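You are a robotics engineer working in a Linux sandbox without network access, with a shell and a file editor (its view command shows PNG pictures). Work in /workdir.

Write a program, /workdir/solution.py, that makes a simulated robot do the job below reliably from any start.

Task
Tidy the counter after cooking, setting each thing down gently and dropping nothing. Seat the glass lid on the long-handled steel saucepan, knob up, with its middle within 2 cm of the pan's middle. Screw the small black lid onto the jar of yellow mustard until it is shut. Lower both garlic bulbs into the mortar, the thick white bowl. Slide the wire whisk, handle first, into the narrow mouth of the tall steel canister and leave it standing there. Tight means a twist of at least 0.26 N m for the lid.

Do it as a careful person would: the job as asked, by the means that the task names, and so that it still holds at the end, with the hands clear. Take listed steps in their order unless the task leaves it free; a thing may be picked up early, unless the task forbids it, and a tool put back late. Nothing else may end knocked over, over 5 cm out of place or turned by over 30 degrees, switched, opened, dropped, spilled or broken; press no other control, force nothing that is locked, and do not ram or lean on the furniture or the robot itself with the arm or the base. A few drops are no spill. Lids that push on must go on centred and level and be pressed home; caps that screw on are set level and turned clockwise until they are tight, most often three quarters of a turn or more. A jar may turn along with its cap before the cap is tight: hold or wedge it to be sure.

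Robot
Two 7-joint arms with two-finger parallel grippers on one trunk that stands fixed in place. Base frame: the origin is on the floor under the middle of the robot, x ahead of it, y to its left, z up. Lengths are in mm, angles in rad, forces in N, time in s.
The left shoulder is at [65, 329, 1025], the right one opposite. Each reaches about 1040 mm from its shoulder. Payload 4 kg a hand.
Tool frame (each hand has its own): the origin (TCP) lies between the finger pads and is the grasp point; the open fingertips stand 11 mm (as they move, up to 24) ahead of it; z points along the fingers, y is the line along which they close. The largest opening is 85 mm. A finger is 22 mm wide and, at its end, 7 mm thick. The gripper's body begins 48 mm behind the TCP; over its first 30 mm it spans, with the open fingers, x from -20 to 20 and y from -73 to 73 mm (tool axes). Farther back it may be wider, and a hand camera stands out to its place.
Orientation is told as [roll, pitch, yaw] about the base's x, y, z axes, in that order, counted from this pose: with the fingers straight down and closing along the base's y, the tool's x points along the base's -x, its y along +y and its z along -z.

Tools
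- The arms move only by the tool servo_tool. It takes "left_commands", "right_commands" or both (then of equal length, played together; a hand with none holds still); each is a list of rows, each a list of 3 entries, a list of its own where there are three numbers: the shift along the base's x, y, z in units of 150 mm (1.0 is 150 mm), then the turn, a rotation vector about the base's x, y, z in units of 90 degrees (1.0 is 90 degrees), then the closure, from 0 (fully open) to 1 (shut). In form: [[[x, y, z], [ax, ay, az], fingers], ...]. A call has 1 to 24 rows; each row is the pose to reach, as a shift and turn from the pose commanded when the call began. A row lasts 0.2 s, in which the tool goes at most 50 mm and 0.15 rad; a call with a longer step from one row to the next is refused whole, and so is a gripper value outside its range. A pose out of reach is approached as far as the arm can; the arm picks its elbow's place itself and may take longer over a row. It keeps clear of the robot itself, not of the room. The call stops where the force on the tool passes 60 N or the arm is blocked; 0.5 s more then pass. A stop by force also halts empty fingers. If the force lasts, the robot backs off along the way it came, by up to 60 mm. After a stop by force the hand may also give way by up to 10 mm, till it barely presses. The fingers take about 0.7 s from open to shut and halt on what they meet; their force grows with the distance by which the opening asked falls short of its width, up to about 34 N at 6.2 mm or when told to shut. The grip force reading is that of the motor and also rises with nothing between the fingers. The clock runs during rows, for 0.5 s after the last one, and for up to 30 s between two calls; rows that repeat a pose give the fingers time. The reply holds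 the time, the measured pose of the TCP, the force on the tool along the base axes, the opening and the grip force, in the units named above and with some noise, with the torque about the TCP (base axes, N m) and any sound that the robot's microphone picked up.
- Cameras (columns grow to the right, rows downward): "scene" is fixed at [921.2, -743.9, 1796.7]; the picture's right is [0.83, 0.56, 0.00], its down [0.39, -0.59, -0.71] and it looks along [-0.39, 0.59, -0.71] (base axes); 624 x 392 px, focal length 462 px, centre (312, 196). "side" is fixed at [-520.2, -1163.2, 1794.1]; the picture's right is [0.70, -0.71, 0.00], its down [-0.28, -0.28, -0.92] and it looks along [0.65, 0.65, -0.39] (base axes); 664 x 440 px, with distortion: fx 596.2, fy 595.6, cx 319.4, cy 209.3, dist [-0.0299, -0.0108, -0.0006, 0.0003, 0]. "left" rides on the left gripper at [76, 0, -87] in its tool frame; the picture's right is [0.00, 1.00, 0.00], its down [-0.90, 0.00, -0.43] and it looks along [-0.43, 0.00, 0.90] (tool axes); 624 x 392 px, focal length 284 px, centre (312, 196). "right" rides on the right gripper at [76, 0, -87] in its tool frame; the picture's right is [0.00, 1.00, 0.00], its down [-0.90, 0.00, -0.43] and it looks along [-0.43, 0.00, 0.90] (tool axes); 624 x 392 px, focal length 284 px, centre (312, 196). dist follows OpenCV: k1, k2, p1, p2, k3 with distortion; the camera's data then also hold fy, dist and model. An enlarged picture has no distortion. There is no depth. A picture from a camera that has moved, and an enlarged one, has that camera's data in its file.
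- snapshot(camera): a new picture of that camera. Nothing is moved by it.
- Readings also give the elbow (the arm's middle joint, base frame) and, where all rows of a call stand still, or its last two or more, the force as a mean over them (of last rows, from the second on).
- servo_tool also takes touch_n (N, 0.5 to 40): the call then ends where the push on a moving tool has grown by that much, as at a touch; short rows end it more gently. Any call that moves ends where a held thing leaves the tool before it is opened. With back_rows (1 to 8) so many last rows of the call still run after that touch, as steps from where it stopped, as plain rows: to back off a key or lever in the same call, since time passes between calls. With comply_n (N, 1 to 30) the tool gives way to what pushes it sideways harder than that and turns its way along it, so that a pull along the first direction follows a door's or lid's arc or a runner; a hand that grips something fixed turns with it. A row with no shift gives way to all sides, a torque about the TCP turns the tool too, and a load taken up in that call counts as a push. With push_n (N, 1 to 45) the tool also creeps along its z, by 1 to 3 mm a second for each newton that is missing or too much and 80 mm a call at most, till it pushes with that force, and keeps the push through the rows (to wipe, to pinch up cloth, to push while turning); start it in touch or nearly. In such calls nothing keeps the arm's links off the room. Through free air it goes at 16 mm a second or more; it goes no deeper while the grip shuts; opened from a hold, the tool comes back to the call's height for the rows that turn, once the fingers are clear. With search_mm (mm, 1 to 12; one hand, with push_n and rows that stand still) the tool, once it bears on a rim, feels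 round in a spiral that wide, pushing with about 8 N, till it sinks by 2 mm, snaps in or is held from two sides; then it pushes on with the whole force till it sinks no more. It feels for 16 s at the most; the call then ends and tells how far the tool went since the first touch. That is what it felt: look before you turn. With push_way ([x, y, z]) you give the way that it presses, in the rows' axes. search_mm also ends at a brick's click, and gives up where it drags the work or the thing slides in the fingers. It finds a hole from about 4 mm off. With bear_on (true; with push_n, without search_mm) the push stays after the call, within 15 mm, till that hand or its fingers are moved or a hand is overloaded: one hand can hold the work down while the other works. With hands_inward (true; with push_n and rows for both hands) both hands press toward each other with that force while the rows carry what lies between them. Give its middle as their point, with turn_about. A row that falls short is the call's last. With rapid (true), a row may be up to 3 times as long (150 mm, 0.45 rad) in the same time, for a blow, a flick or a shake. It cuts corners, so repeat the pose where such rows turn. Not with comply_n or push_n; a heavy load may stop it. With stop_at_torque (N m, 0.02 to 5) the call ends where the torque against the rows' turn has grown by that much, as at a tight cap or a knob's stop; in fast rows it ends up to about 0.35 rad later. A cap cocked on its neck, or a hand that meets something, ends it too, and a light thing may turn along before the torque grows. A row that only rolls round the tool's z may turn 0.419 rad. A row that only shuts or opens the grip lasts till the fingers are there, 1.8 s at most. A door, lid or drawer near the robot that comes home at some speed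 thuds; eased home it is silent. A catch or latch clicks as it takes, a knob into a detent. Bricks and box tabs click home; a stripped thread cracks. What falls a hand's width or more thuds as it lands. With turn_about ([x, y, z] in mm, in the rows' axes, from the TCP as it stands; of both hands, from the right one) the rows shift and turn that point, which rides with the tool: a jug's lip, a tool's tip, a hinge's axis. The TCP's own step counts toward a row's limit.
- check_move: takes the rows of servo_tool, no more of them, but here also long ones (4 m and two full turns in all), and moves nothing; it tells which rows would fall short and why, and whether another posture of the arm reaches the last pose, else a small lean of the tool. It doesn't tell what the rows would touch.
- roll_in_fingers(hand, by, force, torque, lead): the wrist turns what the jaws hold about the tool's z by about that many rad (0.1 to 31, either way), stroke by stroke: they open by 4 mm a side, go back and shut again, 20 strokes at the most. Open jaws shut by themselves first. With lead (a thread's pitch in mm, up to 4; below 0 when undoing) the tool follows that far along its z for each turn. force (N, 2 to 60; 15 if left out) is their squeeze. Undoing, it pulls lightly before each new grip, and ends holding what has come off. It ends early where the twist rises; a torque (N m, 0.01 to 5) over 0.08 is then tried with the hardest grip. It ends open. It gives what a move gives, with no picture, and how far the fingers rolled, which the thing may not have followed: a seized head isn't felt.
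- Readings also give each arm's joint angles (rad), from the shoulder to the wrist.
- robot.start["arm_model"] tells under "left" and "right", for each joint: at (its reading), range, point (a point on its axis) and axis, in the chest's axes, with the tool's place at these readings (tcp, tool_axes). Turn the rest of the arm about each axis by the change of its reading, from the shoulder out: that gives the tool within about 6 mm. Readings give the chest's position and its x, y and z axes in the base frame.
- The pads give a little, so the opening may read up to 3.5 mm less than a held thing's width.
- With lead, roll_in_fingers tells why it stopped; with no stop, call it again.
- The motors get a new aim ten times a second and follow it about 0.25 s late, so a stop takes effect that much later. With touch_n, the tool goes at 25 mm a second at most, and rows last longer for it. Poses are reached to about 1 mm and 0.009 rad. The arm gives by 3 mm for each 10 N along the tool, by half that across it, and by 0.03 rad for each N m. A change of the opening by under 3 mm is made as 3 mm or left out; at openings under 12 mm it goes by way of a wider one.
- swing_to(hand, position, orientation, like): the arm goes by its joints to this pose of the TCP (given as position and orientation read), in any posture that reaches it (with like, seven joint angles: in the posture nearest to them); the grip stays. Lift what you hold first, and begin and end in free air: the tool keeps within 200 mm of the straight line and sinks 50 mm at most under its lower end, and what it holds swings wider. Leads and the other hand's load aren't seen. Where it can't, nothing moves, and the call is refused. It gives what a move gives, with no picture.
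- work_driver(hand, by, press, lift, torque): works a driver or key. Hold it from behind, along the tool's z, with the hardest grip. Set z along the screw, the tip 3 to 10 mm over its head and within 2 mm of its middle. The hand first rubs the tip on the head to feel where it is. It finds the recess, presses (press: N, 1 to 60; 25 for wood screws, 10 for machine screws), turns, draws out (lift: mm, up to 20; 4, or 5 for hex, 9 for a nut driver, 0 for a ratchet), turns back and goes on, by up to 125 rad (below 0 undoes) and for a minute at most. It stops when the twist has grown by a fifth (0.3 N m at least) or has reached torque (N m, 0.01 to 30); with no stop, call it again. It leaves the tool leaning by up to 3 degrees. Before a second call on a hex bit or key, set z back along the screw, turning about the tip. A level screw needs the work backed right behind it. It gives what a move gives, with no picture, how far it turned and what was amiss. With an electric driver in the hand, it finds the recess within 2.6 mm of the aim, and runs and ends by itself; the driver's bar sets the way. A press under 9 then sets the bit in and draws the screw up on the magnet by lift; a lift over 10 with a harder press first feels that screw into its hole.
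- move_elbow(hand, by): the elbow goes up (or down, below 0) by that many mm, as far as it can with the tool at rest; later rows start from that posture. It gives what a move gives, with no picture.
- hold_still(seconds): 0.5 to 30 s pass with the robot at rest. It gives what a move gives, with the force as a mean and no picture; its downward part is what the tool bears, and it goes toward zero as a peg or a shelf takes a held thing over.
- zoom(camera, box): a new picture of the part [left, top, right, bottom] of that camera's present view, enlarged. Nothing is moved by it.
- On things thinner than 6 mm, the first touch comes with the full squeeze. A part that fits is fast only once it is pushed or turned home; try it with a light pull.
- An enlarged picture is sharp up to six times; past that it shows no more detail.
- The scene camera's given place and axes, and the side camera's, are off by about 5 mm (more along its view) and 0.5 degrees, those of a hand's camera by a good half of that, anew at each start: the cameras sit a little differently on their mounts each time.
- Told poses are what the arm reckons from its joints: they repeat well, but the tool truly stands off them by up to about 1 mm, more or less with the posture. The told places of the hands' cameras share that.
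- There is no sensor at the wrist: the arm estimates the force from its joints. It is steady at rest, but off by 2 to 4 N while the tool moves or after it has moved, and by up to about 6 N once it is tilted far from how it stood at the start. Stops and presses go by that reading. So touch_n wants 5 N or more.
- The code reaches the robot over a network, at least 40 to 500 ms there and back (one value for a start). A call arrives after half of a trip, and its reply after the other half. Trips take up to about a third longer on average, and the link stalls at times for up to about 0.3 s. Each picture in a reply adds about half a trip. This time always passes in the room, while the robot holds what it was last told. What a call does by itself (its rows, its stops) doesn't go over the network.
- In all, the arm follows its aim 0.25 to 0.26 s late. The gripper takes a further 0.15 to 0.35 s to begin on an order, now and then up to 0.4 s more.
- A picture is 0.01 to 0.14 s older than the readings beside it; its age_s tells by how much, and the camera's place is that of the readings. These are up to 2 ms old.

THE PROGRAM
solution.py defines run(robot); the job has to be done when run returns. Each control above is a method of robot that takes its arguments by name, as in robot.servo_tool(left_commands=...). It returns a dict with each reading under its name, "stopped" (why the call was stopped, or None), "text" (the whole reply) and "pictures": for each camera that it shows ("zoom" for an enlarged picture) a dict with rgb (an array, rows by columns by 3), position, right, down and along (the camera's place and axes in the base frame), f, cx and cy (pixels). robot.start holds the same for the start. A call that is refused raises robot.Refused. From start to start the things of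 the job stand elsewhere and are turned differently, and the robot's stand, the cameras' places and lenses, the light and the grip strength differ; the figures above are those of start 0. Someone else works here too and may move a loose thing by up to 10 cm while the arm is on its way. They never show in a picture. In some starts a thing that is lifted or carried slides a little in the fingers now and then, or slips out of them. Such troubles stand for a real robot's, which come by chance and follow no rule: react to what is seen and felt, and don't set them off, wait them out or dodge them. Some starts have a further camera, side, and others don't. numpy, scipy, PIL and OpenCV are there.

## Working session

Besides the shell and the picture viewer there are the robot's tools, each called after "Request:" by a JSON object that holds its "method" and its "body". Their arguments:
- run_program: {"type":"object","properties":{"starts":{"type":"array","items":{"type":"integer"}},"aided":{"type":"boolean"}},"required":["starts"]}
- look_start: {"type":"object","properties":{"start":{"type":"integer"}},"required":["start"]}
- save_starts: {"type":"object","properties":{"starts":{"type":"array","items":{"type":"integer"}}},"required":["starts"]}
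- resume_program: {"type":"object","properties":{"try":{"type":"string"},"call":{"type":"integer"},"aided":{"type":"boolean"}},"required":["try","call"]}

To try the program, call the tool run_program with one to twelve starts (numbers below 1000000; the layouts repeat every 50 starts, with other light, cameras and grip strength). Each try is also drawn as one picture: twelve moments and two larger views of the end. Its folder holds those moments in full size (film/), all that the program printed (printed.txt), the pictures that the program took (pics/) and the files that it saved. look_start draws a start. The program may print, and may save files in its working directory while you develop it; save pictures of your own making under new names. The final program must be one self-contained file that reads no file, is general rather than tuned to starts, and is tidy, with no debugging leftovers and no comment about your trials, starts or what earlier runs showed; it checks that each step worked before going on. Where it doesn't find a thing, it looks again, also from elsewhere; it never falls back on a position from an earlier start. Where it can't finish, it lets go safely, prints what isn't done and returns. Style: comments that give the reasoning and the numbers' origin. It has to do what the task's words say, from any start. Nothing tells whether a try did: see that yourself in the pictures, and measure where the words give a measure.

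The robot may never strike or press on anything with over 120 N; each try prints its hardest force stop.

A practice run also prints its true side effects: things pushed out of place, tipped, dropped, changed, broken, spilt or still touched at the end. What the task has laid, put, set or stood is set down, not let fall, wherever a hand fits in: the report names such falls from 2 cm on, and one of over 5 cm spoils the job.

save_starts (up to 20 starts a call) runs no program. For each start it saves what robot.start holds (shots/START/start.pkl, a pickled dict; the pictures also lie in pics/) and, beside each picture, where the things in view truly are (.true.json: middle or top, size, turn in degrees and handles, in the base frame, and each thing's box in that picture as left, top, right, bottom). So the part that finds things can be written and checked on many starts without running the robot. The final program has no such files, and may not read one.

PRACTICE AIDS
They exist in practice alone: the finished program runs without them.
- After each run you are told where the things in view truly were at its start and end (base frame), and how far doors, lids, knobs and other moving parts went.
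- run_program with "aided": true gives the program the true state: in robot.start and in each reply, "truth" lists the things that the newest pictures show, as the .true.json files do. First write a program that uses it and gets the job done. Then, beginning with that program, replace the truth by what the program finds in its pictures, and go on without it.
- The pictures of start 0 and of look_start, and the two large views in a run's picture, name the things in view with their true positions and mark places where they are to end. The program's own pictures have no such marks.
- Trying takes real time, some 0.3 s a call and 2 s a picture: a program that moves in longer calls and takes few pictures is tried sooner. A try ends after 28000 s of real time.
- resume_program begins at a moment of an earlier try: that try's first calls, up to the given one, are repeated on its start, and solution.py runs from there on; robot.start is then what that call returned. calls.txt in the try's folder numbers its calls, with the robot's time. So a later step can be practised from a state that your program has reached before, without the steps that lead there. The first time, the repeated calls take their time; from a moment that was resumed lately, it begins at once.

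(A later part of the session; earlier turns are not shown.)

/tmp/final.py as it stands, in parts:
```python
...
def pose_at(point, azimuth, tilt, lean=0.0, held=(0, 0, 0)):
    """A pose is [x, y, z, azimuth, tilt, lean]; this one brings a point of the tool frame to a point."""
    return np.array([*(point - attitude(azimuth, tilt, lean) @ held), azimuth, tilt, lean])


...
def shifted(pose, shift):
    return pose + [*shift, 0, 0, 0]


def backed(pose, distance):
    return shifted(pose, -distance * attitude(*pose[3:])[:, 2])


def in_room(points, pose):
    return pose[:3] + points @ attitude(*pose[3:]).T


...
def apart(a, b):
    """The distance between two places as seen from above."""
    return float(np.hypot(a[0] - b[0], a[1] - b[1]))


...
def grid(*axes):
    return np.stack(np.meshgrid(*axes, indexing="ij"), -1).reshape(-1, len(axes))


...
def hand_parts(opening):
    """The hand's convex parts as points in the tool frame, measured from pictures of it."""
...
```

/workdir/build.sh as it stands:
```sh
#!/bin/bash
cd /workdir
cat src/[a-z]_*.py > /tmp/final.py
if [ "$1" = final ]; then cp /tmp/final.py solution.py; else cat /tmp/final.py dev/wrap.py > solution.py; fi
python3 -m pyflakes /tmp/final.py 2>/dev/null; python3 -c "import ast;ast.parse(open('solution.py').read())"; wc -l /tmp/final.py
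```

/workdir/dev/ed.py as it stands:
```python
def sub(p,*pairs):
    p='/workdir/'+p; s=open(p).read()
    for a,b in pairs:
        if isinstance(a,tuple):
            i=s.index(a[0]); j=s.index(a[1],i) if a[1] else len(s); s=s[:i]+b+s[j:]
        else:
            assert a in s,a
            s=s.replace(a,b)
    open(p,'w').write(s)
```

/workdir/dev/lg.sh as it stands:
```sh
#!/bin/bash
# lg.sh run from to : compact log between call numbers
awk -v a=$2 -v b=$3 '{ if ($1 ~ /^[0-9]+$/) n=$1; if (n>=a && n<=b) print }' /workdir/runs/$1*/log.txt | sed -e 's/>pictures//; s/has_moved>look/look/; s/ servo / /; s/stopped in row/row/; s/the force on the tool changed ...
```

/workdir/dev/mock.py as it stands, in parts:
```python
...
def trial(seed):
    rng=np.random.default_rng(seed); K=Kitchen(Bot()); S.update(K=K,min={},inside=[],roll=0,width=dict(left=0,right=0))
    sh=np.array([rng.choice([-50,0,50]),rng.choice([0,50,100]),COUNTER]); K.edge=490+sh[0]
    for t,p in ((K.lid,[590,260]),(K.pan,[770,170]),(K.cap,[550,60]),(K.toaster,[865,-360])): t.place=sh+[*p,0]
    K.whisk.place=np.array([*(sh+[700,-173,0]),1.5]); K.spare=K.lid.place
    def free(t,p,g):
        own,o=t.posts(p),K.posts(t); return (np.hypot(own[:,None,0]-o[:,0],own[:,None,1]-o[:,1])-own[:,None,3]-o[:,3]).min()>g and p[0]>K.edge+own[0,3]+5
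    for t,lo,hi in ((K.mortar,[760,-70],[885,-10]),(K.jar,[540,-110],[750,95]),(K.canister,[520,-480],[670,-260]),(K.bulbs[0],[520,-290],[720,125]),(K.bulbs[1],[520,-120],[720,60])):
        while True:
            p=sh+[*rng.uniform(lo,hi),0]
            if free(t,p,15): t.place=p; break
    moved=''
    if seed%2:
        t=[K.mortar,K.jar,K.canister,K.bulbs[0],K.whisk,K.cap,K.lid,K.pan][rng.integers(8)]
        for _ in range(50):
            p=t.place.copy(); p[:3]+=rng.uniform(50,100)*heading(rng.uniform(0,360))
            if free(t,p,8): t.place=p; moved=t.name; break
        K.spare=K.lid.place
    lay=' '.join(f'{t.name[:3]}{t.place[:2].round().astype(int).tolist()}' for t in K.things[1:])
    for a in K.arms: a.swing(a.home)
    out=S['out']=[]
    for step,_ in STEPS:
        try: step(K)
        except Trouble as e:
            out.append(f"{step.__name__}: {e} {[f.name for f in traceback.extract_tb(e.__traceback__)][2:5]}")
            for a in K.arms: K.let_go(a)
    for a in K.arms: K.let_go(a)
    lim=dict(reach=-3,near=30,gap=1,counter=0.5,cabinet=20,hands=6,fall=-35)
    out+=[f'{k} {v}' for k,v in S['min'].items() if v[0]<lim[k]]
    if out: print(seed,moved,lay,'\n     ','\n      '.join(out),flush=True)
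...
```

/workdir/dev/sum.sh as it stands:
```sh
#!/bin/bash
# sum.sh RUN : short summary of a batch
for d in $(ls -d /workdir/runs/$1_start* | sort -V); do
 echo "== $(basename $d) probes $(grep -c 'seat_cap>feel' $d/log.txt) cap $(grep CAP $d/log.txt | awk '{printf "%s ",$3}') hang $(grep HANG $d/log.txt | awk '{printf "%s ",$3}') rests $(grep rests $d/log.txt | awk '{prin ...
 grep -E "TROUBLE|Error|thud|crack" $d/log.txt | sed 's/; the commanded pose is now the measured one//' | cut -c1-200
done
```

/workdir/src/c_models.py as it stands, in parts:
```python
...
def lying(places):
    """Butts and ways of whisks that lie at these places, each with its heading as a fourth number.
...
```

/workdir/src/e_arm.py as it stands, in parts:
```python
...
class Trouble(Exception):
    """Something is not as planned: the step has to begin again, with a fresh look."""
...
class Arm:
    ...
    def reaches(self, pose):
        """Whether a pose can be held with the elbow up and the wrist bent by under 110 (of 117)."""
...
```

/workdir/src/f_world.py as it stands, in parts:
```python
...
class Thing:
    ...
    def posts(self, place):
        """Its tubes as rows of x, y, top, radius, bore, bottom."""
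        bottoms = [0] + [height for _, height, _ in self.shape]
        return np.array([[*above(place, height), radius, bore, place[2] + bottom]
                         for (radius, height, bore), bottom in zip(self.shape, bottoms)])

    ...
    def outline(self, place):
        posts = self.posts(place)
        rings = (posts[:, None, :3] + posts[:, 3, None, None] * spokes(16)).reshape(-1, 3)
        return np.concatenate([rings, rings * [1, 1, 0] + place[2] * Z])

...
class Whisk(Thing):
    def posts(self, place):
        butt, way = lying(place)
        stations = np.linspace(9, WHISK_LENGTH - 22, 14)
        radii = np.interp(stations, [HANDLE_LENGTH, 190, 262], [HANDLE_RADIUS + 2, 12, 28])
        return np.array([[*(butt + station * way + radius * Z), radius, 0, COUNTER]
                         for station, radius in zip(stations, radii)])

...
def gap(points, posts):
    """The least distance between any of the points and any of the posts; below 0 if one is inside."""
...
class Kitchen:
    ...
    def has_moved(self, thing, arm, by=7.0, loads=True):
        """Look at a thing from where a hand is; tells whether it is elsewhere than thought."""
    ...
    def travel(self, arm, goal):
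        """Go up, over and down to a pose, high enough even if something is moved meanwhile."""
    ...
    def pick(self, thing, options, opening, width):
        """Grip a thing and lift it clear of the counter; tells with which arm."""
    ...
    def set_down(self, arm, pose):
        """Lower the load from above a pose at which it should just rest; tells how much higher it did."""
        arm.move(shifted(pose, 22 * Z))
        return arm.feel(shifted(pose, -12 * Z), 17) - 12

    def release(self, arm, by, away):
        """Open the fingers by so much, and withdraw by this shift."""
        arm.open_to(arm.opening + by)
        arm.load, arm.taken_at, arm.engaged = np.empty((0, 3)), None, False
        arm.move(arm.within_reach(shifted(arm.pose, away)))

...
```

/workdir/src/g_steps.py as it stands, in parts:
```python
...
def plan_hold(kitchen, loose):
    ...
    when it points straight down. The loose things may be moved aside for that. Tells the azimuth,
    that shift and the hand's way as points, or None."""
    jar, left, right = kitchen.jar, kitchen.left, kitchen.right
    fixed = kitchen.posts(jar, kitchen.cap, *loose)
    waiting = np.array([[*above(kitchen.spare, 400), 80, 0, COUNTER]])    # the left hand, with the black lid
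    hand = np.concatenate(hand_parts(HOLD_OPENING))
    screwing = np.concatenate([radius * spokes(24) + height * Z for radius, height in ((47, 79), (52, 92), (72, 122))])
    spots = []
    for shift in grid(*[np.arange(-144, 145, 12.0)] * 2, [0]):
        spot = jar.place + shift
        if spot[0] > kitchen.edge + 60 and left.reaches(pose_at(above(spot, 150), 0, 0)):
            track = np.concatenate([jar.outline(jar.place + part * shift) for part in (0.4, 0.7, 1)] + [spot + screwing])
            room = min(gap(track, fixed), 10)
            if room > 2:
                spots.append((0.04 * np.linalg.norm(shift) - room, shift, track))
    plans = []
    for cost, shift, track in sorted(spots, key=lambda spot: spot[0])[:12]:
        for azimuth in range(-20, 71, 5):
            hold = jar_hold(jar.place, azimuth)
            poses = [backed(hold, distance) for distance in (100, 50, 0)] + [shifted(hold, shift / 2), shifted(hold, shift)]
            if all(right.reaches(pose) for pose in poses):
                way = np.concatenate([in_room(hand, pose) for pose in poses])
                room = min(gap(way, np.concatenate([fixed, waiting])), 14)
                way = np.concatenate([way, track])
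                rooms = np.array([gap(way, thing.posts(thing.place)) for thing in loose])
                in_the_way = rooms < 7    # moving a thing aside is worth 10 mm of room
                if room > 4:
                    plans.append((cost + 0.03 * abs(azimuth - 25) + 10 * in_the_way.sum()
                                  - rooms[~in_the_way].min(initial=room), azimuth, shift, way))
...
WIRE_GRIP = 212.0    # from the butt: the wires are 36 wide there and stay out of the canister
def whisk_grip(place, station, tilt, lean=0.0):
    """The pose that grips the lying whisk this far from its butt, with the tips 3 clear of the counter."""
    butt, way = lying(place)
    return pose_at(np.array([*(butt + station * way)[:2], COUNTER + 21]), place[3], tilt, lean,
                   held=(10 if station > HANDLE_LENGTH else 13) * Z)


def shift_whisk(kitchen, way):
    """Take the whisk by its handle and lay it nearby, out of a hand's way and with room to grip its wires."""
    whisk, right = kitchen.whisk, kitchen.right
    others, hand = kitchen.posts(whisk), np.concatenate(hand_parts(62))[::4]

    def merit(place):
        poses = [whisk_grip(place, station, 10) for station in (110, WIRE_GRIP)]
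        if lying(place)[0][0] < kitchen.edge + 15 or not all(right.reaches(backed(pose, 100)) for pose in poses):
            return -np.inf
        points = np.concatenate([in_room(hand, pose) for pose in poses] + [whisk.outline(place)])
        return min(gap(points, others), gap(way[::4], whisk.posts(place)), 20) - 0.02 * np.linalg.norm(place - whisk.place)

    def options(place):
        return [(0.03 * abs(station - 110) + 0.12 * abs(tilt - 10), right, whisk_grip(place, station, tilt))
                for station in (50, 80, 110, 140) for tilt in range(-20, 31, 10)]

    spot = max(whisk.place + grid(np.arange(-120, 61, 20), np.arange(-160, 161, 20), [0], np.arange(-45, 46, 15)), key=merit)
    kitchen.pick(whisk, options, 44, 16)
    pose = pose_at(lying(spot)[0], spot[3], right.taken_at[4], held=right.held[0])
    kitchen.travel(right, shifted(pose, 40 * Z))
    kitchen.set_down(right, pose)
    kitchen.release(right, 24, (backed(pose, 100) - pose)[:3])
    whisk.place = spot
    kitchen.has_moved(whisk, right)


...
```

```bash
cd /workdir; grep -v "every row" runs/023_start0/log.txt | sed 's/right hand would fall short: //; s/another posture.*//' | cut -c1-170
```

```text
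470 -110 0 [  67. -110. 1065.] [1, 1, 0, 0, 0] row 3, 4, 5 (row 3: joint 4 at its end (1 is at the shoulder); short by 37.0 mm and 0.0 rad; 
470 -30 60 [ 268. -379. 1065.] [1, 1, 0, 0, 0] row 3 (row 3: joint 4 at its end (1 is at the shoulder); short by 49.0 mm and 0.0 rad; 
470 50 60 [ 268. -299. 1065.] [1, 1, 0, 0, 0] row 3 (row 3: joint 4 at its end (1 is at the shoulder); short by 70.0 mm and 0.0 rad; 
470 130 -20 [  91.  268. 1065.] [1, 1, 1, 1, 1] row 3, 4 (row 3: the arm would meet the other arm; short by 53.0 mm and 0.0 rad; 
470 130 40 [ 161. -129. 1065.] [1, 1, 0, 0, 1] row 3 (row 3: joint 4 at its end (1 is at the shoulder); short by 25.0 mm and 0.0 rad; 
470 130 50 [ 211. -179. 1065.] [1, 1, 0, 0, 1] row 3 (row 3: joint 4 at its end (1 is at the shoulder); short by 60.0 mm and 0.0 rad; 
470 210 -20 [  91.  348. 1065.] [1, 1, 1, 1, 1] row 3, 4, 5 (row 3: the arm would meet the other arm; short by 195.0 mm and 0.0 rad; 
470 210 -10 [  73.  280. 1065.] [1, 1, 1, 1, 1] row 3, 4, 5 (row 3: the arm would meet the other arm; short by 66.0 mm and 0.0 rad; 
510 -110 0 [ 107. -110. 1065.] [1, 1, 0, 0, 0] row 3, 4, 5 (row 3: the arm would meet the robot's body; short by 29.0 mm and 0.0 rad; 
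510 -110 50 [ 251. -419. 1065.] [1, 1, 0, 0, 0] row 3, 4 (row 3: joint 4 at its end (1 is at the shoulder); short by 70.0 mm and 0.0 rad; 
510 50 30 [ 161. -152. 1065.] [1, 1, 0, 0, 1] row 3 (row 3: joint 4 at its end (1 is at the shoulder); short by 74.0 mm and 0.0 rad; 
510 50 50 [ 251. -259. 1065.] [1, 1, 0, 0, 1] row 3 (row 3: joint 4 at its end (1 is at the shoulder); short by 83.0 mm and 0.0 rad; 
510 130 -20 [ 131.  268. 1065.] [1, 1, 1, 1, 1] row 3 (row 3: the arm would meet the other arm; short by 5.0 mm and 0.0 rad; 
510 210 -20 [ 131.  348. 1065.] [1, 1, 1, 1, 1] row 3, 4 (row 3: the arm would meet the other arm; short by 41.0 mm and 0.0 rad; 
510 210 -10 [ 113.  280. 1065.] [1, 1, 1, 1, 1] row 3 (row 3: the arm would meet the other arm; short by 50.0 mm and 0.0 rad; 
550 -30 20 [ 171. -168. 1065.] [1, 1, 0, 0, 0] row 3, 4 (row 3: joint 4 at its end (1 is at the shoulder); short by 86.0 mm and 0.0 rad; 
550 50 30 [ 201. -152. 1065.] [1, 1, 0, 0, 1] row 3 (row 3: joint 4 at its end (1 is at the shoulder); short by 13.0 mm and 0.0 rad; 
550 50 40 [ 241. -209. 1065.] [1, 1, 0, 0, 1] row 3 (row 3: joint 4 at its end (1 is at the shoulder); short by 55.0 mm and 0.0 rad; 
590 -110 10 [ 193. -180. 1065.] [1, 1, 0, 0, 0] row 3, 4 (row 3: joint 4 at its end (1 is at the shoulder); short by 84.0 mm and 0.0 rad; 
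590 -110 40 [ 281. -369. 1065.] [1, 1, 0, 0, 1] row 3 (row 3: joint 4 at its end (1 is at the shoulder); short by 13.0 mm and 0.0 rad; 
590 -30 20 [ 211. -168. 1065.] [1, 1, 0, 0, 1] row 3 (row 3: joint 4 at its end (1 is at the shoulder); short by 35.0 mm and 0.0 rad; 
590 -30 30 [ 241. -232. 1065.] [1, 1, 0, 0, 1] row 3 (row 3: joint 4 at its end (1 is at the shoulder); short by 78.0 mm and 0.0 rad; 
590 -30 40 [ 281. -289. 1065.] [1, 1, 0, 0, 1] row 3 (row 3: joint 4 at its end (1 is at the shoulder); short by 32.0 mm and 0.0 rad; 
```

View /workdir/start0/pics/000_scene.png

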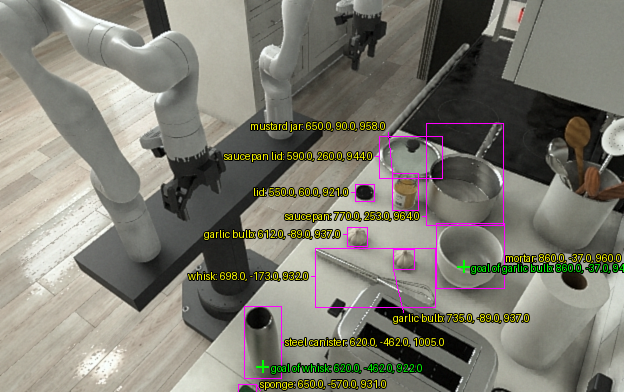

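```bash
cd /workdir; python3 - <<'E'
import sys; sys.path.insert(0,'dev')
from ed import sub
sub('src/g_steps.py',
("for shift in grid(*[np.arange(-144, 145, 12.0)] * 2, [0]):","for shift in grid(np.arange(-240, 97, 12.0), np.arange(-96, 241, 12.0), [0]):"),
("track = np.concatenate([jar.outline(jar.place + part * shift) for part in (0.4, 0.7, 1)] + [spot + screwing])",
 "track = np.concatenate([jar.outline(place) for place in np.linspace(jar.place, spot, 6)[1:]] + [spot + screwing])"),
('''            poses = [backed(hold, distance) for distance in (100, 50, 0)] + [shifted(hold, shift / 2), shifted(hold, shift)]
            if all(right.reaches(pose) for pose in poses):''','''            poses = [backed(hold, 100), backed(hold, 50), *np.linspace(hold, shifted(hold, shift), 4)]
            if all(right.reaches(pose) and apart(backed(pose, right.HAND), left.shoulder) > 180 for pose in poses):'''),
(('''    whisk, right = kitchen.whisk, kitchen.right
    others, hand''','''    kitchen.travel(right, shifted(pose, 40 * Z))
    kitchen.set_down(right, pose)
    kitchen.release(right, 24'''),'''    whisk, right = kitchen.whisk, kitchen.right
    before, hand = whisk.place, np.concatenate(hand_parts(62))[::4]

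    def options(place):
        return [(0.03 * abs(station - 110) + 0.12 * abs(tilt - 10), right, whisk_grip(place, station, tilt))
                for station in (50, 80, 110, 140) for tilt in range(-20, 31, 10)]

    def laying(place):
        return pose_at(lying(place)[0], place[3], right.taken_at[4], held=right.held[0])

    def merit(place):
        poses = [laying(place), whisk_grip(place, WIRE_GRIP, 10)]
        poses += [backed(pose, 100) for pose in poses]
        if lying(place)[0][0] < kitchen.edge + 15 or not all(right.reaches(pose) for pose in poses):
            return -np.inf
        points = np.concatenate([in_room(hand, pose) for pose in poses] + [whisk.outline(place)])
        return min(gap(points, others), gap(way[::4], whisk.posts(place)), 20) - 0.02 * np.linalg.norm(place - before)

    kitchen.pick(whisk, options, 44, 16)
    others = kitchen.posts()
    spot = max(before + grid(np.arange(-120, 61, 20), np.arange(-160, 161, 20), [0], np.arange(-45, 46, 15)), key=merit)
    pose = laying(spot)
'''))
sub('dev/mock.py',("(K.mortar,[760,-70],[885,-10])","(K.mortar,[770,-62],[885,-14])"),("near=30","near=5"))
E
export OMP_NUM_THREADS=1 OPENBLAS_NUM_THREADS=1; (python3 dev/mock.py 200 260 > /tmp/m0.txt 2>&1 &); time python3 dev/mock.py 260 315 > /tmp/m1.txt 2>&1; sleep 30; cat /tmp/m0.txt /tmp/m1.txt | cut -c1-200
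```

```text
219 canister gla[540, 360] sau[720, 270] can[515, -172] bla[500, 160] jar[661, -2] mor[754, 77] whi[650, -73] gar[521, 12] gar[475, 65] 
      whisk shifted [  0.   0.   0. -15.] way 0
233 whisk gla[540, 260] sau[720, 170] can[580, -477] bla[500, 60] jar[583, -79] mor[787, -57] whi[702, -217] gar[569, 75] gar[634, 22] 
      whisk shifted [-60.  40.   0.   0.] way 0
240  gla[640, 310] sau[820, 220] can[580, -377] bla[600, 110] jar[678, 47] mor[822, -1] whi[750, -123] gar[714, 114] gar[700, -42] 
      whisk shifted [-60. -60.   0.  30.] way 0
252  gla[640, 310] sau[820, 220] can[654, -262] bla[600, 110] jar[710, 31] mor[880, 27] whi[750, -123] gar[722, -214] gar[760, 100] 
      stow_garlic: there is no room to grip the garlic ['lower_bulb', 'lower_bulb', 'pick']
261 whisk gla[590, 310] sau[770, 220] can[627, -238] bla[550, 110] jar[701, 9] mor[835, 30] whi[722, -185] gar[632, 91] gar[630, -57] 
      sheathe_whisk: there is no room to grip the whisk ['insert_whisk', 'shift_whisk', 'shift_whisk']
263 whisk gla[640, 310] sau[820, 220] can[594, -341] bla[600, 110] jar[714, 6] mor[834, -8] whi[818, -103] gar[642, -182] gar[623, 33] 
      whisk shifted [-120.  -80.    0.   30.] way 0
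264  gla[540, 310] sau[720, 220] can[483, -291] bla[500, 110] jar[666, -50] mor[775, 5] whi[650, -123] gar[550, -226] gar[529, -10] 
      whisk shifted [  0.   0.   0. -15.] way 0
276  gla[590, 360] sau[770, 270] can[654, -292] bla[550, 160] jar[607, 81] mor[777, 53] whi[700, -73] gar[660, 198] gar[549, 41] 
      whisk shifted [-40. -20.   0.   0.] way 0
278  gla[590, 360] sau[770, 270] can[667, -217] bla[550, 160] jar[664, 45] mor[785, 51] whi[700, -73] gar[625, 143] gar[532, 87] 
      whisk shifted [-40. -20.   0.   0.] way 0
287 whisk gla[640, 360] sau[820, 270] can[605, -232] bla[600, 160] jar[719, -8] mor[902, 76] whi[803, -58] gar[696, 155] gar[591, -19] 
      whisk shifted [-120.  -80.    0.   30.] way 0
      gap (-14.8, 'shift_whisk>shift_whisk>release')
299 mortar gla[640, 360] sau[820, 270] can[596, -160] bla[600, 160] jar[696, 2] mor[964, 28] whi[750, -73] gar[585, 53] gar[642, 92] 
      fall (-36.5, '')
303 mortar gla[590, 260] sau[770, 170] can[646, -436] bla[550, 60] jar[563, -21] mor[782, -59] whi[700, -173] gar[631, 61] gar[627, -75] 
      whisk shifted [-60. -80.   0.  45.] way 0
305 jar gla[540, 360] sau[720, 270] can[563, -175] bla[500, 160] jar[666, -22] mor[800, 59] whi[650, -73] gar[624, 73] gar[530, 28] 
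      whisk shifted [  0.   0.   0. -30.] way 7772
      whisk shifted [0. 0. 0. 0.] way 7772
      whisk shifted [0. 0. 0. 0.] way 7772
      whisk shifted [0. 0. 0. 0.] way 7772
      whisk shifted [0. 0. 0. 0.] way 7772
      close_jar: the way to the jar does not get clear []
real	7m25.242s
user	6m26.772s
sys	0m53.887s
```

```bash
cd /workdir; python3 - <<'E'
import sys; sys.path.insert(0,'dev')
from ed import sub
sub('src/g_steps.py',
('''        poses = [laying(place), whisk_grip(place, WIRE_GRIP, 10)]
        poses += [backed(pose, 100) for pose in poses]
''','''        poses = [laying(place)] + [backed(whisk_grip(place, WIRE_GRIP, 10), distance) for distance in (0, 50, 100)]
'''),
("np.arange(-45, 46, 15)), key=merit)\n","np.arange(-60, 61, 15)), key=merit)\n    if merit(spot) < 0:\n        raise Trouble(\"there is no room to lay the whisk aside\")\n"),
('''    kitchen.release(right, 24, (backed(pose, 100) - pose)[:3])
    whisk.place = spot
    kitchen.has_moved(whisk, right)
''','''    kitchen.release(right, 24, 60 * Z)
    whisk.place = spot
'''))
E
export OMP_NUM_THREADS=1 OPENBLAS_NUM_THREADS=1; python3 dev/mock.py 287,305,72 | cut -c1-200; ./build.sh
```

```text
   hold [718.97948009  -8.3620245  915.        ] (-15, array([-96.,  48.,   0.])) [ 329.   96. 1065.]
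   hold [718.97948009  -8.3620245  915.        ] (-15, array([-96.,  48.,   0.])) [ 329.   96. 1065.]
287 whisk gla[640, 360] sau[820, 270] can[605, -232] bla[600, 160] jar[719, -8] mor[902, 76] whi[803, -58] gar[696, 155] gar[591, -19] 
      sheathe_whisk: there is no room to lay the whisk aside ['insert_whisk', 'shift_whisk', 'shift_whisk']
   hold [665.66726015 -22.37290325 915.        ] (15, array([-72.,  12.,   0.])) [ 276. -127. 1065.]
305 jar gla[540, 360] sau[720, 270] can[563, -175] bla[500, 160] jar[666, -22] mor[800, 59] whi[650, -73] gar[624, 73] gar[530, 28] 
      close_jar: there is no room to lay the whisk aside ['shift_whisk', 'shift_whisk']
   hold [655.19554564 107.52810673 915.        ] (-5, array([-12.,   0.,   0.])) [ 253.  143. 1065.]
   hold [655.19554564 107.52810673 915.        ] (-5, array([-12.,   0.,   0.])) [ 253.  143. 1065.]
72  gla[640, 360] sau[820, 270] can[578, -316] bla[600, 160] jar[655, 108] mor[821, 49] whi[750, -73] gar[661, 21] gar[607, 57] 
      whisk shifted [-100.    0.    0.  -60.] way 0
1503 /tmp/final.py
```

Request:
{"method": "run_program", "body": {"starts": [10,14,18,16,19,13], "aided": true}}

```text
start 10: the program ran to its end; ended at 776 s after 370 calls; force stops 0; side effects: whisk on the floor; garlic bulb was let fall 3 cm into its place; garlic bulb was let fall 3 cm into its place; picture: runs/024_start10/film.png
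truly, at the start (base frame, mm): saucepan lid middle [640.0, 310.0, 944.0], turned -90.0 degrees; saucepan middle [820.0, 303.0, 964.0], turned 90.0 degrees; mustard jar middle [666.0, 12.0, 958.0], turned 179.0 degrees; garlic bulb middle [641.0, -61.0, 937.0], turned -100.0 degrees; mortar middle [927.0, 4.0, 960.0], turned -20.0 degrees; garlic bulb middle [747.0, 68.0, 937.0], turned -11.0 degrees; whisk middle [748.0, -123.0, 932.0], turned 101.0 degrees; steel canister middle [651.0, -424.0, 1005.0], turned -169.0 degrees; lid middle [600.0, 110.0, 921.0], turned -90.0 degrees; sponge middle [700.0, -520.0, 931.0]; toaster browning dial middle [772.0, -340.0, 953.0], turned to 100.0 degrees (shut 0.0, open 250.0)
truly, at the end (base frame, mm): saucepan lid middle [820.0, 219.0, 1031.0], turned -96.0 degrees; saucepan middle [820.0, 303.0, 964.0], turned 90.0 degrees; mustard jar middle [666.0, 12.0, 958.0], turned 179.0 degrees; garlic bulb middle [955.0, -8.0, 967.0], turned -118.0 degrees; mortar middle [927.0, 4.0, 960.0], turned -20.0 degrees; garlic bulb middle [899.0, 22.0, 961.0], turned 171.0 degrees; whisk middle [415.0, 152.0, 17.0], turned -70.0 degrees; steel canister middle [651.0, -424.0, 1005.0], turned -169.0 degrees
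truly, parts that move: toaster browning dial turns from 0 (shut) to 250 (open) degrees: 100 at the start, 100 to 100 on the way, 100 at the end; toaster cancel button slides from 0 (shut) to 2 (open) mm: -0 at the start, -0 to -0 on the way, -0 at the end; toaster lever slides from 0 (shut) to 76 (open) mm: -0 at the start, -0 to -0 on the way, -0 at the end; top counter drawer slides from 0 (shut) to 495 (open) mm: 0 at the start, 0 to 0 on the way, 0 at the end; second counter drawer slides from 0 (shut) to 495 (open) mm: 0 at the start, 0 to 0 on the way, 0 at the end
Trying again: the right hand did not get there: stopped in row 4 (right hand): the held thing left the tool; the commanded pose is now the measured one.
Trying again: the whisk is not seen in the canister.
Trying again: the whisk is not seen in the canister.
Trying again: the whisk is not where it seemed to be.
Trying again: the whisk is not seen in the canister.
Not done: the whisk does not stand in the canister.

start 14: the program ran to its end; ended at 865 s after 460 calls; force stops 0; side effects: none; picture: runs/024_start14/film.png
truly, at the start (base frame, mm): saucepan lid middle [572.0, 260.0, 944.0], turned -1.0 degrees; saucepan middle [770.0, 253.0, 964.0], turned 90.0 degrees; mustard jar middle [621.0, 58.0, 958.0], turned 0.0 degrees; garlic bulb middle [640.0, -290.0, 937.0], turned 146.0 degrees; mortar middle [881.0, -54.0, 960.0], turned 82.0 degrees; garlic bulb middle [665.0, -37.0, 937.0], turned -152.0 degrees; whisk middle [698.0, -173.0, 932.0], turned 101.0 degrees; steel canister middle [563.0, -407.0, 1005.0], turned 41.0 degrees; lid middle [550.0, 60.0, 921.0], turned -90.0 degrees; toaster cancel button middle [725.0, -330.0, 953.0], slid to -0.0 (shut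 0.0, open 2.0); toaster browning dial middle [722.0, -390.0, 953.0], turned to 100.0 degrees (shut 0.0, open 250.0); sponge middle [650.0, -570.0, 931.0]
truly, at the end (base frame, mm): saucepan lid middle [770.0, 171.0, 1030.0], turned -6.0 degrees; saucepan middle [770.0, 253.0, 964.0], turned 90.0 degrees; mustard jar middle [621.0, 58.0, 958.0], turned 1.0 degrees; garlic bulb middle [868.0, -60.0, 971.0], turned 148.0 degrees; mortar middle [881.0, -54.0, 960.0], turned 82.0 degrees; garlic bulb middle [909.0, -40.0, 967.0], turned -171.0 degrees; whisk middle [561.0, -403.0, 1066.0], turned -148.0 degrees; steel canister middle [563.0, -407.0, 1005.0], turned 41.0 degrees; sponge middle [650.0, -570.0, 931.0]; toaster browning dial middle [722.0, -390.0, 953.0], turned to 100.0 degrees (shut 0.0, open 250.0)
truly, parts that move: toaster cancel button slides from 0 (shut) to 2 (open) mm: -0 at the start, -0 to -0 on the way, -0 at the end; toaster browning dial turns from 0 (shut) to 250 (open) degrees: 100 at the start, 100 to 100 on the way, 100 at the end; toaster lever slides from 0 (shut) to 76 (open) mm: -0 at the start, -0 to -0 on the way, -0 at the end; top counter drawer slides from 0 (shut) to 495 (open) mm: 0 at the start, 0 to 0 on the way, 0 at the end; second counter drawer slides from 0 (shut) to 495 (open) mm: 0 at the start, 0 to 0 on the way, 0 at the end
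Trying again: the black lid does not go over the jar's neck.
All done.

start 18: the program ran to its end; ended at 696 s after 335 calls; force stops 0; side effects: none; picture: runs/024_start18/film.png
truly, at the start (base frame, mm): saucepan lid middle [540.0, 310.0, 944.0], turned -90.0 degrees; saucepan middle [720.0, 303.0, 964.0], turned 90.0 degrees; mustard jar middle [600.0, 140.0, 958.0], turned -90.0 degrees; garlic bulb middle [591.0, -51.0, 937.0], turned 99.0 degrees; mortar middle [743.0, -8.0, 960.0], turned 78.0 degrees; garlic bulb middle [480.0, -40.0, 937.0], turned 84.0 degrees; whisk middle [648.0, -123.0, 932.0], turned 101.0 degrees; steel canister middle [545.0, -341.0, 1005.0], turned -88.0 degrees; lid middle [500.0, 110.0, 921.0], turned -90.0 degrees; toaster browning dial middle [672.0, -340.0, 953.0], turned to 100.0 degrees (shut 0.0, open 250.0); sponge middle [600.0, -520.0, 931.0]; toaster cancel button middle [675.0, -280.0, 953.0], slid to -0.0 (shut 0.0, open 2.0); toaster lever middle [781.0, -310.0, 1041.0], slid to -0.0 (shut 0.0, open 76.0)
truly, at the end (base frame, mm): saucepan lid middle [721.0, 220.0, 1030.0], turned -97.0 degrees; saucepan middle [720.0, 303.0, 964.0], turned 90.0 degrees; mustard jar middle [600.0, 140.0, 958.0], turned -90.0 degrees; garlic bulb middle [766.0, -25.0, 967.0], turned 101.0 degrees; mortar middle [743.0, -8.0, 960.0], turned 78.0 degrees; garlic bulb middle [726.0, 1.0, 968.0], turned 100.0 degrees; whisk middle [648.0, -123.0, 932.0], turned 101.0 degrees; steel canister middle [545.0, -341.0, 1005.0], turned -88.0 degrees; sponge middle [600.0, -520.0, 931.0]; toaster browning dial middle [672.0, -340.0, 953.0], turned to 100.0 degrees (shut 0.0, open 250.0); lid middle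 [600.0, 140.0, 998.0], turned 96.0 degrees; toaster cancel button middle [675.0, -280.0, 953.0], slid to -0.0 (shut 0.0, open 2.0); toaster lever middle [781.0, -310.0, 1041.0], slid to -0.0 (shut 0.0, open 76.0)
truly, parts that move: toaster browning dial turns from 0 (shut) to 250 (open) degrees: 100 at the start, 100 to 100 on the way, 100 at the end; toaster cancel button slides from 0 (shut) to 2 (open) mm: -0 at the start, -0 to -0 on the way, -0 at the end; toaster lever slides from 0 (shut) to 76 (open) mm: -0 at the start, -0 to -0 on the way, -0 at the end; top counter drawer slides from 0 (shut) to 495 (open) mm: 0 at the start, 0 to 0 on the way, 0 at the end; second counter drawer slides from 0 (shut) to 495 (open) mm: 0 at the start, 0 to 0 on the way, 0 at the end
Trying again: the whisk is not where it seemed to be.
Trying again: the whisk is not where it seemed to be.
Trying again: the whisk is not where it seemed to be.
Trying again: the whisk is not where it seemed to be.
Trying again: the whisk is not where it seemed to be.
Not done: the whisk does not stand in the canister.

start 16: the program ran to its end; ended at 552 s after 247 calls; force stops 0; side effects: none; picture: runs/024_start16/film.png
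truly, at the start (base frame, mm): saucepan lid middle [540.0, 310.0, 944.0], turned -90.0 degrees; saucepan middle [720.0, 303.0, 964.0], turned 90.0 degrees; mustard jar middle [697.0, 62.0, 958.0], turned 175.0 degrees; garlic bulb middle [636.0, -14.0, 937.0], turned -7.0 degrees; mortar middle [821.0, 34.0, 960.0], turned 95.0 degrees; garlic bulb middle [580.0, 171.0, 937.0], turned -70.0 degrees; whisk middle [648.0, -123.0, 932.0], turned 101.0 degrees; steel canister middle [525.0, -219.0, 1005.0], turned 79.0 degrees; lid middle [500.0, 110.0, 921.0], turned -90.0 degrees; toaster browning dial middle [672.0, -340.0, 953.0], turned to 100.0 degrees (shut 0.0, open 250.0); sponge middle [600.0, -520.0, 931.0]; toaster cancel button middle [675.0, -280.0, 953.0], slid to -0.0 (shut 0.0, open 2.0); toaster lever middle [781.0, -310.0, 1041.0], slid to -0.0 (shut 0.0, open 76.0)
truly, at the end (base frame, mm): saucepan lid middle [721.0, 219.0, 1030.0], turned -97.0 degrees; saucepan middle [720.0, 303.0, 964.0], turned 90.0 degrees; mustard jar middle [697.0, 63.0, 958.0], turned 176.0 degrees; garlic bulb middle [851.0, 25.0, 967.0], turned -11.0 degrees; mortar middle [821.0, 34.0, 960.0], turned 95.0 degrees; garlic bulb middle [805.0, 35.0, 967.0], turned -78.0 degrees; whisk middle [525.0, -216.0, 1066.0], turned -127.0 degrees; steel canister middle [525.0, -219.0, 1005.0], turned 79.0 degrees; sponge middle [600.0, -520.0, 931.0]; toaster browning dial middle [672.0, -340.0, 953.0], turned to 100.0 degrees (shut 0.0, open 250.0); toaster cancel button middle [675.0, -280.0, 953.0], slid to -0.0 (shut 0.0, open 2.0); toaster lever middle [781.0, -310.0, 1041.0], slid to -0.0 (shut 0.0, open 76.0)
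truly, parts that move: toaster browning dial turns from 0 (shut) to 250 (open) degrees: 100 at the start, 100 to 100 on the way, 100 at the end; toaster cancel button slides from 0 (shut) to 2 (open) mm: -0 at the start, -0 to -0 on the way, -0 at the end; toaster lever slides from 0 (shut) to 76 (open) mm: -0 at the start, -0 to -0 on the way, -0 at the end; top counter drawer slides from 0 (shut) to 495 (open) mm: 0 at the start, 0 to 0 on the way, 0 at the end
All done.

start 19: the program ran to its end; ended at 443 s after 220 calls; force stops 0; side effects: none; picture: runs/024_start19/film.png
truly, at the start (base frame, mm): saucepan lid middle [540.0, 310.0, 944.0], turned -90.0 degrees; saucepan middle [720.0, 303.0, 964.0], turned 90.0 degrees; mustard jar middle [600.0, 140.0, 958.0], turned -90.0 degrees; garlic bulb middle [552.0, -56.0, 937.0], turned -40.0 degrees; mortar middle [719.0, 14.0, 960.0], turned -77.0 degrees; garlic bulb middle [473.0, -52.0, 937.0], turned -25.0 degrees; whisk middle [648.0, -123.0, 932.0], turned 101.0 degrees; steel canister middle [579.0, -379.0, 1005.0], turned 161.0 degrees; lid middle [500.0, 110.0, 921.0], turned -90.0 degrees; toaster browning dial middle [672.0, -340.0, 953.0], turned to 100.0 degrees (shut 0.0, open 250.0); sponge middle [600.0, -520.0, 931.0]; toaster cancel button middle [675.0, -280.0, 953.0], slid to -0.0 (shut 0.0, open 2.0); toaster lever middle [781.0, -310.0, 1041.0], slid to -0.0 (shut 0.0, open 76.0)
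truly, at the end (base frame, mm): saucepan lid middle [719.0, 221.0, 1031.0], turned -97.0 degrees; saucepan middle [720.0, 303.0, 964.0], turned 90.0 degrees; mustard jar middle [599.0, 141.0, 958.0], turned -89.0 degrees; garlic bulb middle [742.0, 2.0, 967.0], turned -37.0 degrees; mortar middle [719.0, 14.0, 960.0], turned -77.0 degrees; garlic bulb middle [699.0, 30.0, 967.0], turned -7.0 degrees; whisk middle [579.0, -381.0, 1066.0], turned -148.0 degrees; steel canister middle [579.0, -379.0, 1005.0], turned 161.0 degrees; sponge middle [600.0, -520.0, 931.0]; toaster browning dial middle [672.0, -340.0, 953.0], turned to 100.0 degrees (shut 0.0, open 250.0); lid middle [599.0, 141.0, 998.0], turned 95.0 degrees; toaster cancel button middle [675.0, -280.0, 953.0], slid to -0.0 (shut 0.0, open 2.0); toaster lever middle [781.0, -310.0, 1041.0], slid to -0.0 (shut 0.0, open 76.0)
truly, parts that move: toaster browning dial turns from 0 (shut) to 250 (open) degrees: 100 at the start, 100 to 100 on the way, 100 at the end; toaster cancel button slides from 0 (shut) to 2 (open) mm: -0 at the start, -0 to -0 on the way, -0 at the end; toaster lever slides from 0 (shut) to 76 (open) mm: -0 at the start, -0 to -0 on the way, -0 at the end; top counter drawer slides from 0 (shut) to 495 (open) mm: 0 at the start, 0 to 0 on the way, 0 at the end; second counter drawer slides from 0 (shut) to 495 (open) mm: 0 at the start, 0 to 0 on the way, 0 at the end
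All done.

start 13: the program ran to its end; ended at 567 s after 267 calls; force stops 0; side effects: none; picture: runs/024_start13/film.png
truly, at the start (base frame, mm): saucepan lid middle [540.0, 310.0, 944.0], turned -90.0 degrees; saucepan middle [720.0, 303.0, 964.0], turned 90.0 degrees; mustard jar middle [623.0, 75.0, 958.0], turned -92.0 degrees; garlic bulb middle [563.0, -45.0, 937.0], turned 38.0 degrees; mortar middle [804.0, -9.0, 960.0], turned 1.0 degrees; garlic bulb middle [474.0, 14.0, 937.0], turned 169.0 degrees; whisk middle [648.0, -123.0, 932.0], turned 101.0 degrees; steel canister middle [481.0, -342.0, 1005.0], turned 104.0 degrees; lid middle [500.0, 110.0, 921.0], turned -90.0 degrees; toaster browning dial middle [672.0, -340.0, 953.0], turned to 100.0 degrees (shut 0.0, open 250.0); sponge middle [600.0, -520.0, 931.0]; toaster cancel button middle [675.0, -280.0, 953.0], slid to -0.0 (shut 0.0, open 2.0); toaster lever middle [781.0, -310.0, 1041.0], slid to -0.0 (shut 0.0, open 76.0)
truly, at the end (base frame, mm): saucepan lid middle [720.0, 221.0, 1030.0], turned -97.0 degrees; saucepan middle [720.0, 303.0, 964.0], turned 90.0 degrees; mustard jar middle [623.0, 72.0, 958.0], turned -93.0 degrees; garlic bulb middle [833.0, 2.0, 967.0], turned 28.0 degrees; mortar middle [804.0, -9.0, 960.0], turned 1.0 degrees; garlic bulb middle [789.0, -17.0, 968.0], turned 153.0 degrees; whisk middle [472.0, -340.0, 1066.0], turned -133.0 degrees; steel canister middle [481.0, -342.0, 1005.0], turned 104.0 degrees; sponge middle [600.0, -520.0, 931.0]; toaster browning dial middle [672.0, -340.0, 953.0], turned to 100.0 degrees (shut 0.0, open 250.0); toaster cancel button middle [675.0, -280.0, 953.0], slid to -0.0 (shut 0.0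, open 2.0); toaster lever middle [781.0, -310.0, 1041.0], slid to -0.0 (shut 0.0, open 76.0)
truly, parts that move: toaster browning dial turns from 0 (shut) to 250 (open) degrees: 100 at the start, 100 to 100 on the way, 100 at the end; toaster cancel button slides from 0 (shut) to 2 (open) mm: -0 at the start, -0 to -0 on the way, -0 at the end; toaster lever slides from 0 (shut) to 76 (open) mm: -0 at the start, -0 to -0 on the way, -0 at the end; top counter drawer slides from 0 (shut) to 495 (open) mm: 0 at the start, 0 to 0 on the way, 0 at the end; second counter drawer slides from 0 (shut) to 495 (open) mm: 0 at the start, 0 to 0 on the way, 0 at the end
Trying again: the left hand did not get there: stopped in row 5 (left hand): the held thing left the tool; the commanded pose is now the measured one.
All done.
```

```bash
cd /workdir; dev/sum.sh 024; grep -n "TROUBLE" runs/024_start10/log.txt | head -3; n=$(grep -B1 TROUBLE runs/024_start10/log.txt | head -1 | cut -d' ' -f1); dev/lg.sh 024_start10 $((n-45)) $((n+2)) 220
```

```text
== 024_start10 probes 1 cap 0.85  hang 0.69 0.61 0.68  rests 1.0 1.5  cpu 62.
   TROUBLE ('the right hand did not get there: stopped in row 4 (right hand): the held thing left the tool',) sheathe_whisk>insert_whisk>travel>_ti
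   TROUBLE ('the whisk is not where it seemed to be',) survey>inspect>has_moved>_ti
   TROUBLE ('the whisk is not seen in the canister',) sheathe_whisk>_ti
   TROUBLE ('the whisk is not seen in the canister',) sheathe_whisk>_ti
   TROUBLE ('the whisk is not where it seemed to be',) pick>grip>has_moved>_ti
   TROUBLE ('the whisk is not seen in the canister',) sheathe_whisk>_ti
== 024_start13 probes 3 cap 0.75  hang 0.6 0.65 0.62 0.71  rests 0.6  cpu 43.
   TROUBLE ('the left hand did not get there: stopped in row 5 (left hand): the held thing left the tool',) seat_glass_lid>travel>_ti
== 024_start14 probes 95 cap 0.82  hang 0.65 0.65 0.66 0.63 0.63 0.66  rests 2.9  cpu 44.
   TROUBLE ("the black lid does not go over the jar's neck",) close_jar>seat_cap>_ti
== 024_start16 probes 4 cap 0.81  hang 0.69 0.62 0.59 0.64  rests 2.0 -0.3  cpu 30.
== 024_start18 probes 1 cap 0.82  hang 0.69 0.66 0.68  rests -0.5  cpu 58.
   TROUBLE ('there is no room to grip the whisk',) sheathe_whisk>insert_whisk>best_grip>_ti
   TROUBLE ('the whisk is not where it seemed to be',) pick>grip>has_moved>_ti
   TROUBLE ('there is no room to grip the whisk',) sheathe_whisk>insert_whisk>best_grip>_ti
   TROUBLE ('the whisk is not where it seemed to be',) pick>grip>has_moved>_ti
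   TROUBLE ('there is no room to grip the whisk',) sheathe_whisk>insert_whisk>best_grip>_ti
   TROUBLE ('the whisk is not where it seemed to be',) pick>grip>has_moved>_ti
   TROUBLE ('there is no room to grip the whisk',) sheathe_whisk>insert_whisk>best_grip>_ti
   TROUBLE ('the whisk is not where it seemed to be',) pick>grip>has_moved>_ti
   TROUBLE ('there is no room to grip the whisk',) sheathe_whisk>insert_whisk>best_grip>_ti
   TROUBLE ('the whisk is not where it seemed to be',) pick>grip>has_moved>_ti
== 024_start19 probes 1 cap 0.77  hang 0.65 0.63 0.63 0.67  rests 1.8  cpu 28.
220:   TROUBLE ('the right hand did not get there: stopped in row 4 (right hand): the held thing left the tool; the commanded pose is now the measured one',) sheathe_whisk>insert_whisk>travel>_ti
248:   TROUBLE ('the whisk is not where it seemed to be',) survey>inspect>has_moved>_ti
256:   TROUBLE ('the whisk is not seen in the canister',) sheathe_whisk>_ti
177 PIC left look>views 
       whisk[735 -113 0]0.50[-13.4 10.1] garlic[744 68]0.82[-2.8 0.0]
178 t391 L lower_bulb>pick>grip>move [732.0 68.8 980.8 -0.7 14.9 0.1] w68.5 F[-1 -0 -1] q[0.5 0.9 0.2 0.7 -0.0 1.3 -0.4]   
179 t393 L pick>grip>feel>creep [740.6 68.2 948.4 -1.2 15.5 -0.3] w68.5 F[-1 -1 1] q[0.5 0.9 0.2 0.7 -0.0 1.2 -0.3]   
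180 t395 L lower_bulb>pick>grip>open_to [740.4 68.1 948.3 -1.3 15.5 -0.3] w46.5 F[-1 -1 0] q[0.5 0.9 0.2 0.7 -0.0 1.2 -0.3]   
181 t397 L stow_garlic>lower_bulb>pick>move [740.2 68.1 967.5 -1.2 15.5 -0.3] w46.5 F[-1 -2 -2] q[0.5 0.9 0.2 0.7 -0.0 1.3 -0.3]   ('[4 -0 12]', 2) 
182 t402 L stow_garlic>lower_bulb>travel [840.2 36.5 1059.8 -20.3 44.8 0.1] w46.5 F[2 2 -2] q[0.4 0.8 0.1 0.9 -0.1 0.7 0.1]   ('[3 -0 12]', 27) 
184 PIC left look>views [('garlic bulb', '[3 -0 12]', 27)]
       mortar[930 4]0.70[3.5 0.0]
186 PIC left look>views [('garlic bulb', '[3 -0 12]', 27)]
       mortar[930 5]0.72[3.0 0.8]
187 t407 L stow_garlic>lower_bulb>move [902.4 15.2 1052.7 -20.9 45.3 0.0] w45.9 F[-1 -2 -1] q[0.4 1.1 0.1 0.4 -0.1 0.9 0.0]   ('[3 0 13]', 27) 
188 t408 L stow_garlic>lower_bulb>move [915.2 10.0 1038.7 -20.4 44.8 0.4] w45.9 F[0 -1 1] q[0.4 1.2 0.1 0.1 -0.1 1.0 0.0]   ('[-20 4 81]', 0) 
189 t413 L stow_garlic>lower_bulb>feel>creep [915.0 10.2 1000.6 -20.5 45.0 -0.1] w45.9 F[1 0 -1] q[0.4 1.1 0.1 0.4 -0.1 0.8 0.0]   ('[7 3 55]', 0) 
190 t414 L stow_garlic>lower_bulb>release>open_to [915.1 10.6 1000.6 -20.5 45.1 -0.1] w54.9 F[1 0 -1] q[0.4 1.1 0.1 0.4 -0.1 0.8 0.0]   ('[7 3 55]', 0) 
191 t416 L stow_garlic>lower_bulb>release>move [904.5 14.5 1051.1 -20.5 45.1 -0.1] w54.9 F[-1 1 -1] q[0.4 1.1 0.1 0.3 -0.1 0.9 0.0]   
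192 t419 L stow_garlic>bulbs_inside>inspect>travel [845.4 36.1 1112.8 -20.5 39.8 -0.2] w54.9 F[0 -1 0] q[0.4 0.9 0.1 0.4 -0.1 1.1 0.0]   
194 PIC left look>views 
       mortar[928 3]0.69[1.2 -0.8]
196 PIC left stow_garlic>bulbs_inside>views 
   inside ['[28 -11 0]', '[-21 17 0]'] [[955.0, -8.0, 967.0], [899.0, 22.0, 961.0]] [[927.0, 4.0, 960.0]]
197 t427 L grip>travel>park>travel [437.0 413.4 1281.8 -0.7 42.2 -0.2] w54.9 F[1 -2 -1] q[0.1 -0.3 0.4 1.6 -0.1 1.1 0.3]   
198 t428 L grip>travel>park>travel [430.0 420.3 1285.2 -0.2 42.2 -0.2] w54.9 F[-0 -2 -1] q[0.1 -0.3 0.4 1.6 -0.1 1.1 0.3]   
199 t430 L grip>travel>park>open_to [430.0 420.3 1285.2 -0.2 42.2 -0.2] w85.0 F[-0 -2 -1] q[0.1 -0.3 0.4 1.6 -0.1 1.1 0.3]   
200 t435 R insert_whisk>pick>grip>travel [744.6 -118.9 1096.4 0.5 19.9 -0.4] w84.9 F[3 -0 0] q[0.3 0.8 -0.1 0.5 0.2 1.5 -0.3]   
201 t436 R insert_whisk>pick>grip>travel [761.1 -112.7 1039.2 0.5 19.9 -0.3] w84.9 F[0 -1 3] q[0.3 0.9 -0.1 0.6 0.2 1.4 -0.4]   
202 t438 R insert_whisk>pick>grip>open_to [761.1 -112.7 1039.2 0.5 19.9 -0.3] w62.0 F[0 -2 3] q[0.3 0.9 -0.1 0.6 0.2 1.4 -0.4]   
204 PIC right look>views 
       whisk[733 -123 2]0.70[-15.4 0.1]
205 t440 R pick>grip>travel>move [760.1 -121.2 1039.4 1.8 19.8 0.2] w62.0 F[0 -1 4] q[0.3 0.9 -0.1 0.6 0.2 1.3 -0.3]   
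206 t441 R insert_whisk>pick>grip>open_to [760.1 -121.1 1039.5 1.7 19.8 0.1] w62.0 F[0 -1 4] q[0.3 0.9 -0.1 0.6 0.2 1.3 -0.3]   
208 PIC right look>views 
       whisk[749 -124 2]0.81[1.3 -0.9]
209 t447 R insert_whisk>pick>grip>travel [776.8 -123.6 1038.7 1.9 20.3 0.2] w62.0 F[0 -1 4] q[0.3 0.9 -0.1 0.5 0.2 1.4 -0.3]   
210 t448 R insert_whisk>pick>grip>open_to [776.4 -123.3 1039.3 1.9 20.3 0.2] w62.0 F[0 -0 4] q[0.3 0.9 -0.1 0.5 0.2 1.4 -0.3]   
212 PIC right look>views 
       whisk[750 -124 2]0.85[2.3 -0.6]
213 t451 R insert_whisk>pick>grip>move [795.2 -122.4 992.3 1.8 19.8 -0.3] w62.0 F[1 -1 2] q[0.3 1.0 -0.1 0.5 0.2 1.3 -0.3]   
215 PIC right look>views 
       whisk[750 -123 2]0.60[2.3 -0.4]
216 t454 R insert_whisk>pick>grip>move [799.5 -122.7 977.7 1.3 19.8 -0.3] w62.0 F[2 -1 2] q[0.3 1.0 -0.1 0.5 0.2 1.3 -0.3]   
217 t456 R pick>grip>feel>creep [811.8 -121.0 946.0 1.8 20.2 0.4] w62.0 F[1 -3 4] q[0.3 1.0 -0.1 0.5 0.1 1.2 -0.3]   
218 t458 R insert_whisk>pick>grip>open_to [811.9 -121.2 945.9 1.8 20.2 0.4] w37.5 F[1 -3 4] q[0.3 1.0 -0.1 0.5 0.1 1.2 -0.3]   
219 t460 R sheathe_whisk>insert_whisk>pick>move [812.4 -121.3 966.0 1.8 20.2 0.4] w37.5 F[0 -2 2] q[0.3 1.0 -0.1 0.5 0.1 1.3 -0.3]   ('[-69 -0 6]', 86) 
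220 t466 R sheathe_whisk>insert_whisk>travel [733.5 -265.3 1268.2 19.6 60.3 -0.1] w36.0 F[2 -2 4] q[-0.4 0.3 -0.5 1.3 -0.3 0.6 0.5]   ('[-65 -0 7]', 46) 
221 t467 R sheathe_whisk>insert_whisk>travel [699.0 -328.3 1303.5 27.3 78.0 -0.2] w0.0 F[2 -4 2] q[-1.2 0.5 -1.3 1.6 -0.7 0.3 1.2] STOP row 4 (right hand): the held thing left the tool; the commanded pose is now the  
   TROUBLE ('the right hand did not get there: row 4 (right hand): the held thing left the tool; the commanded pose is now the measured one',) sheathe_whisk>insert_whisk>travel>_ti
```

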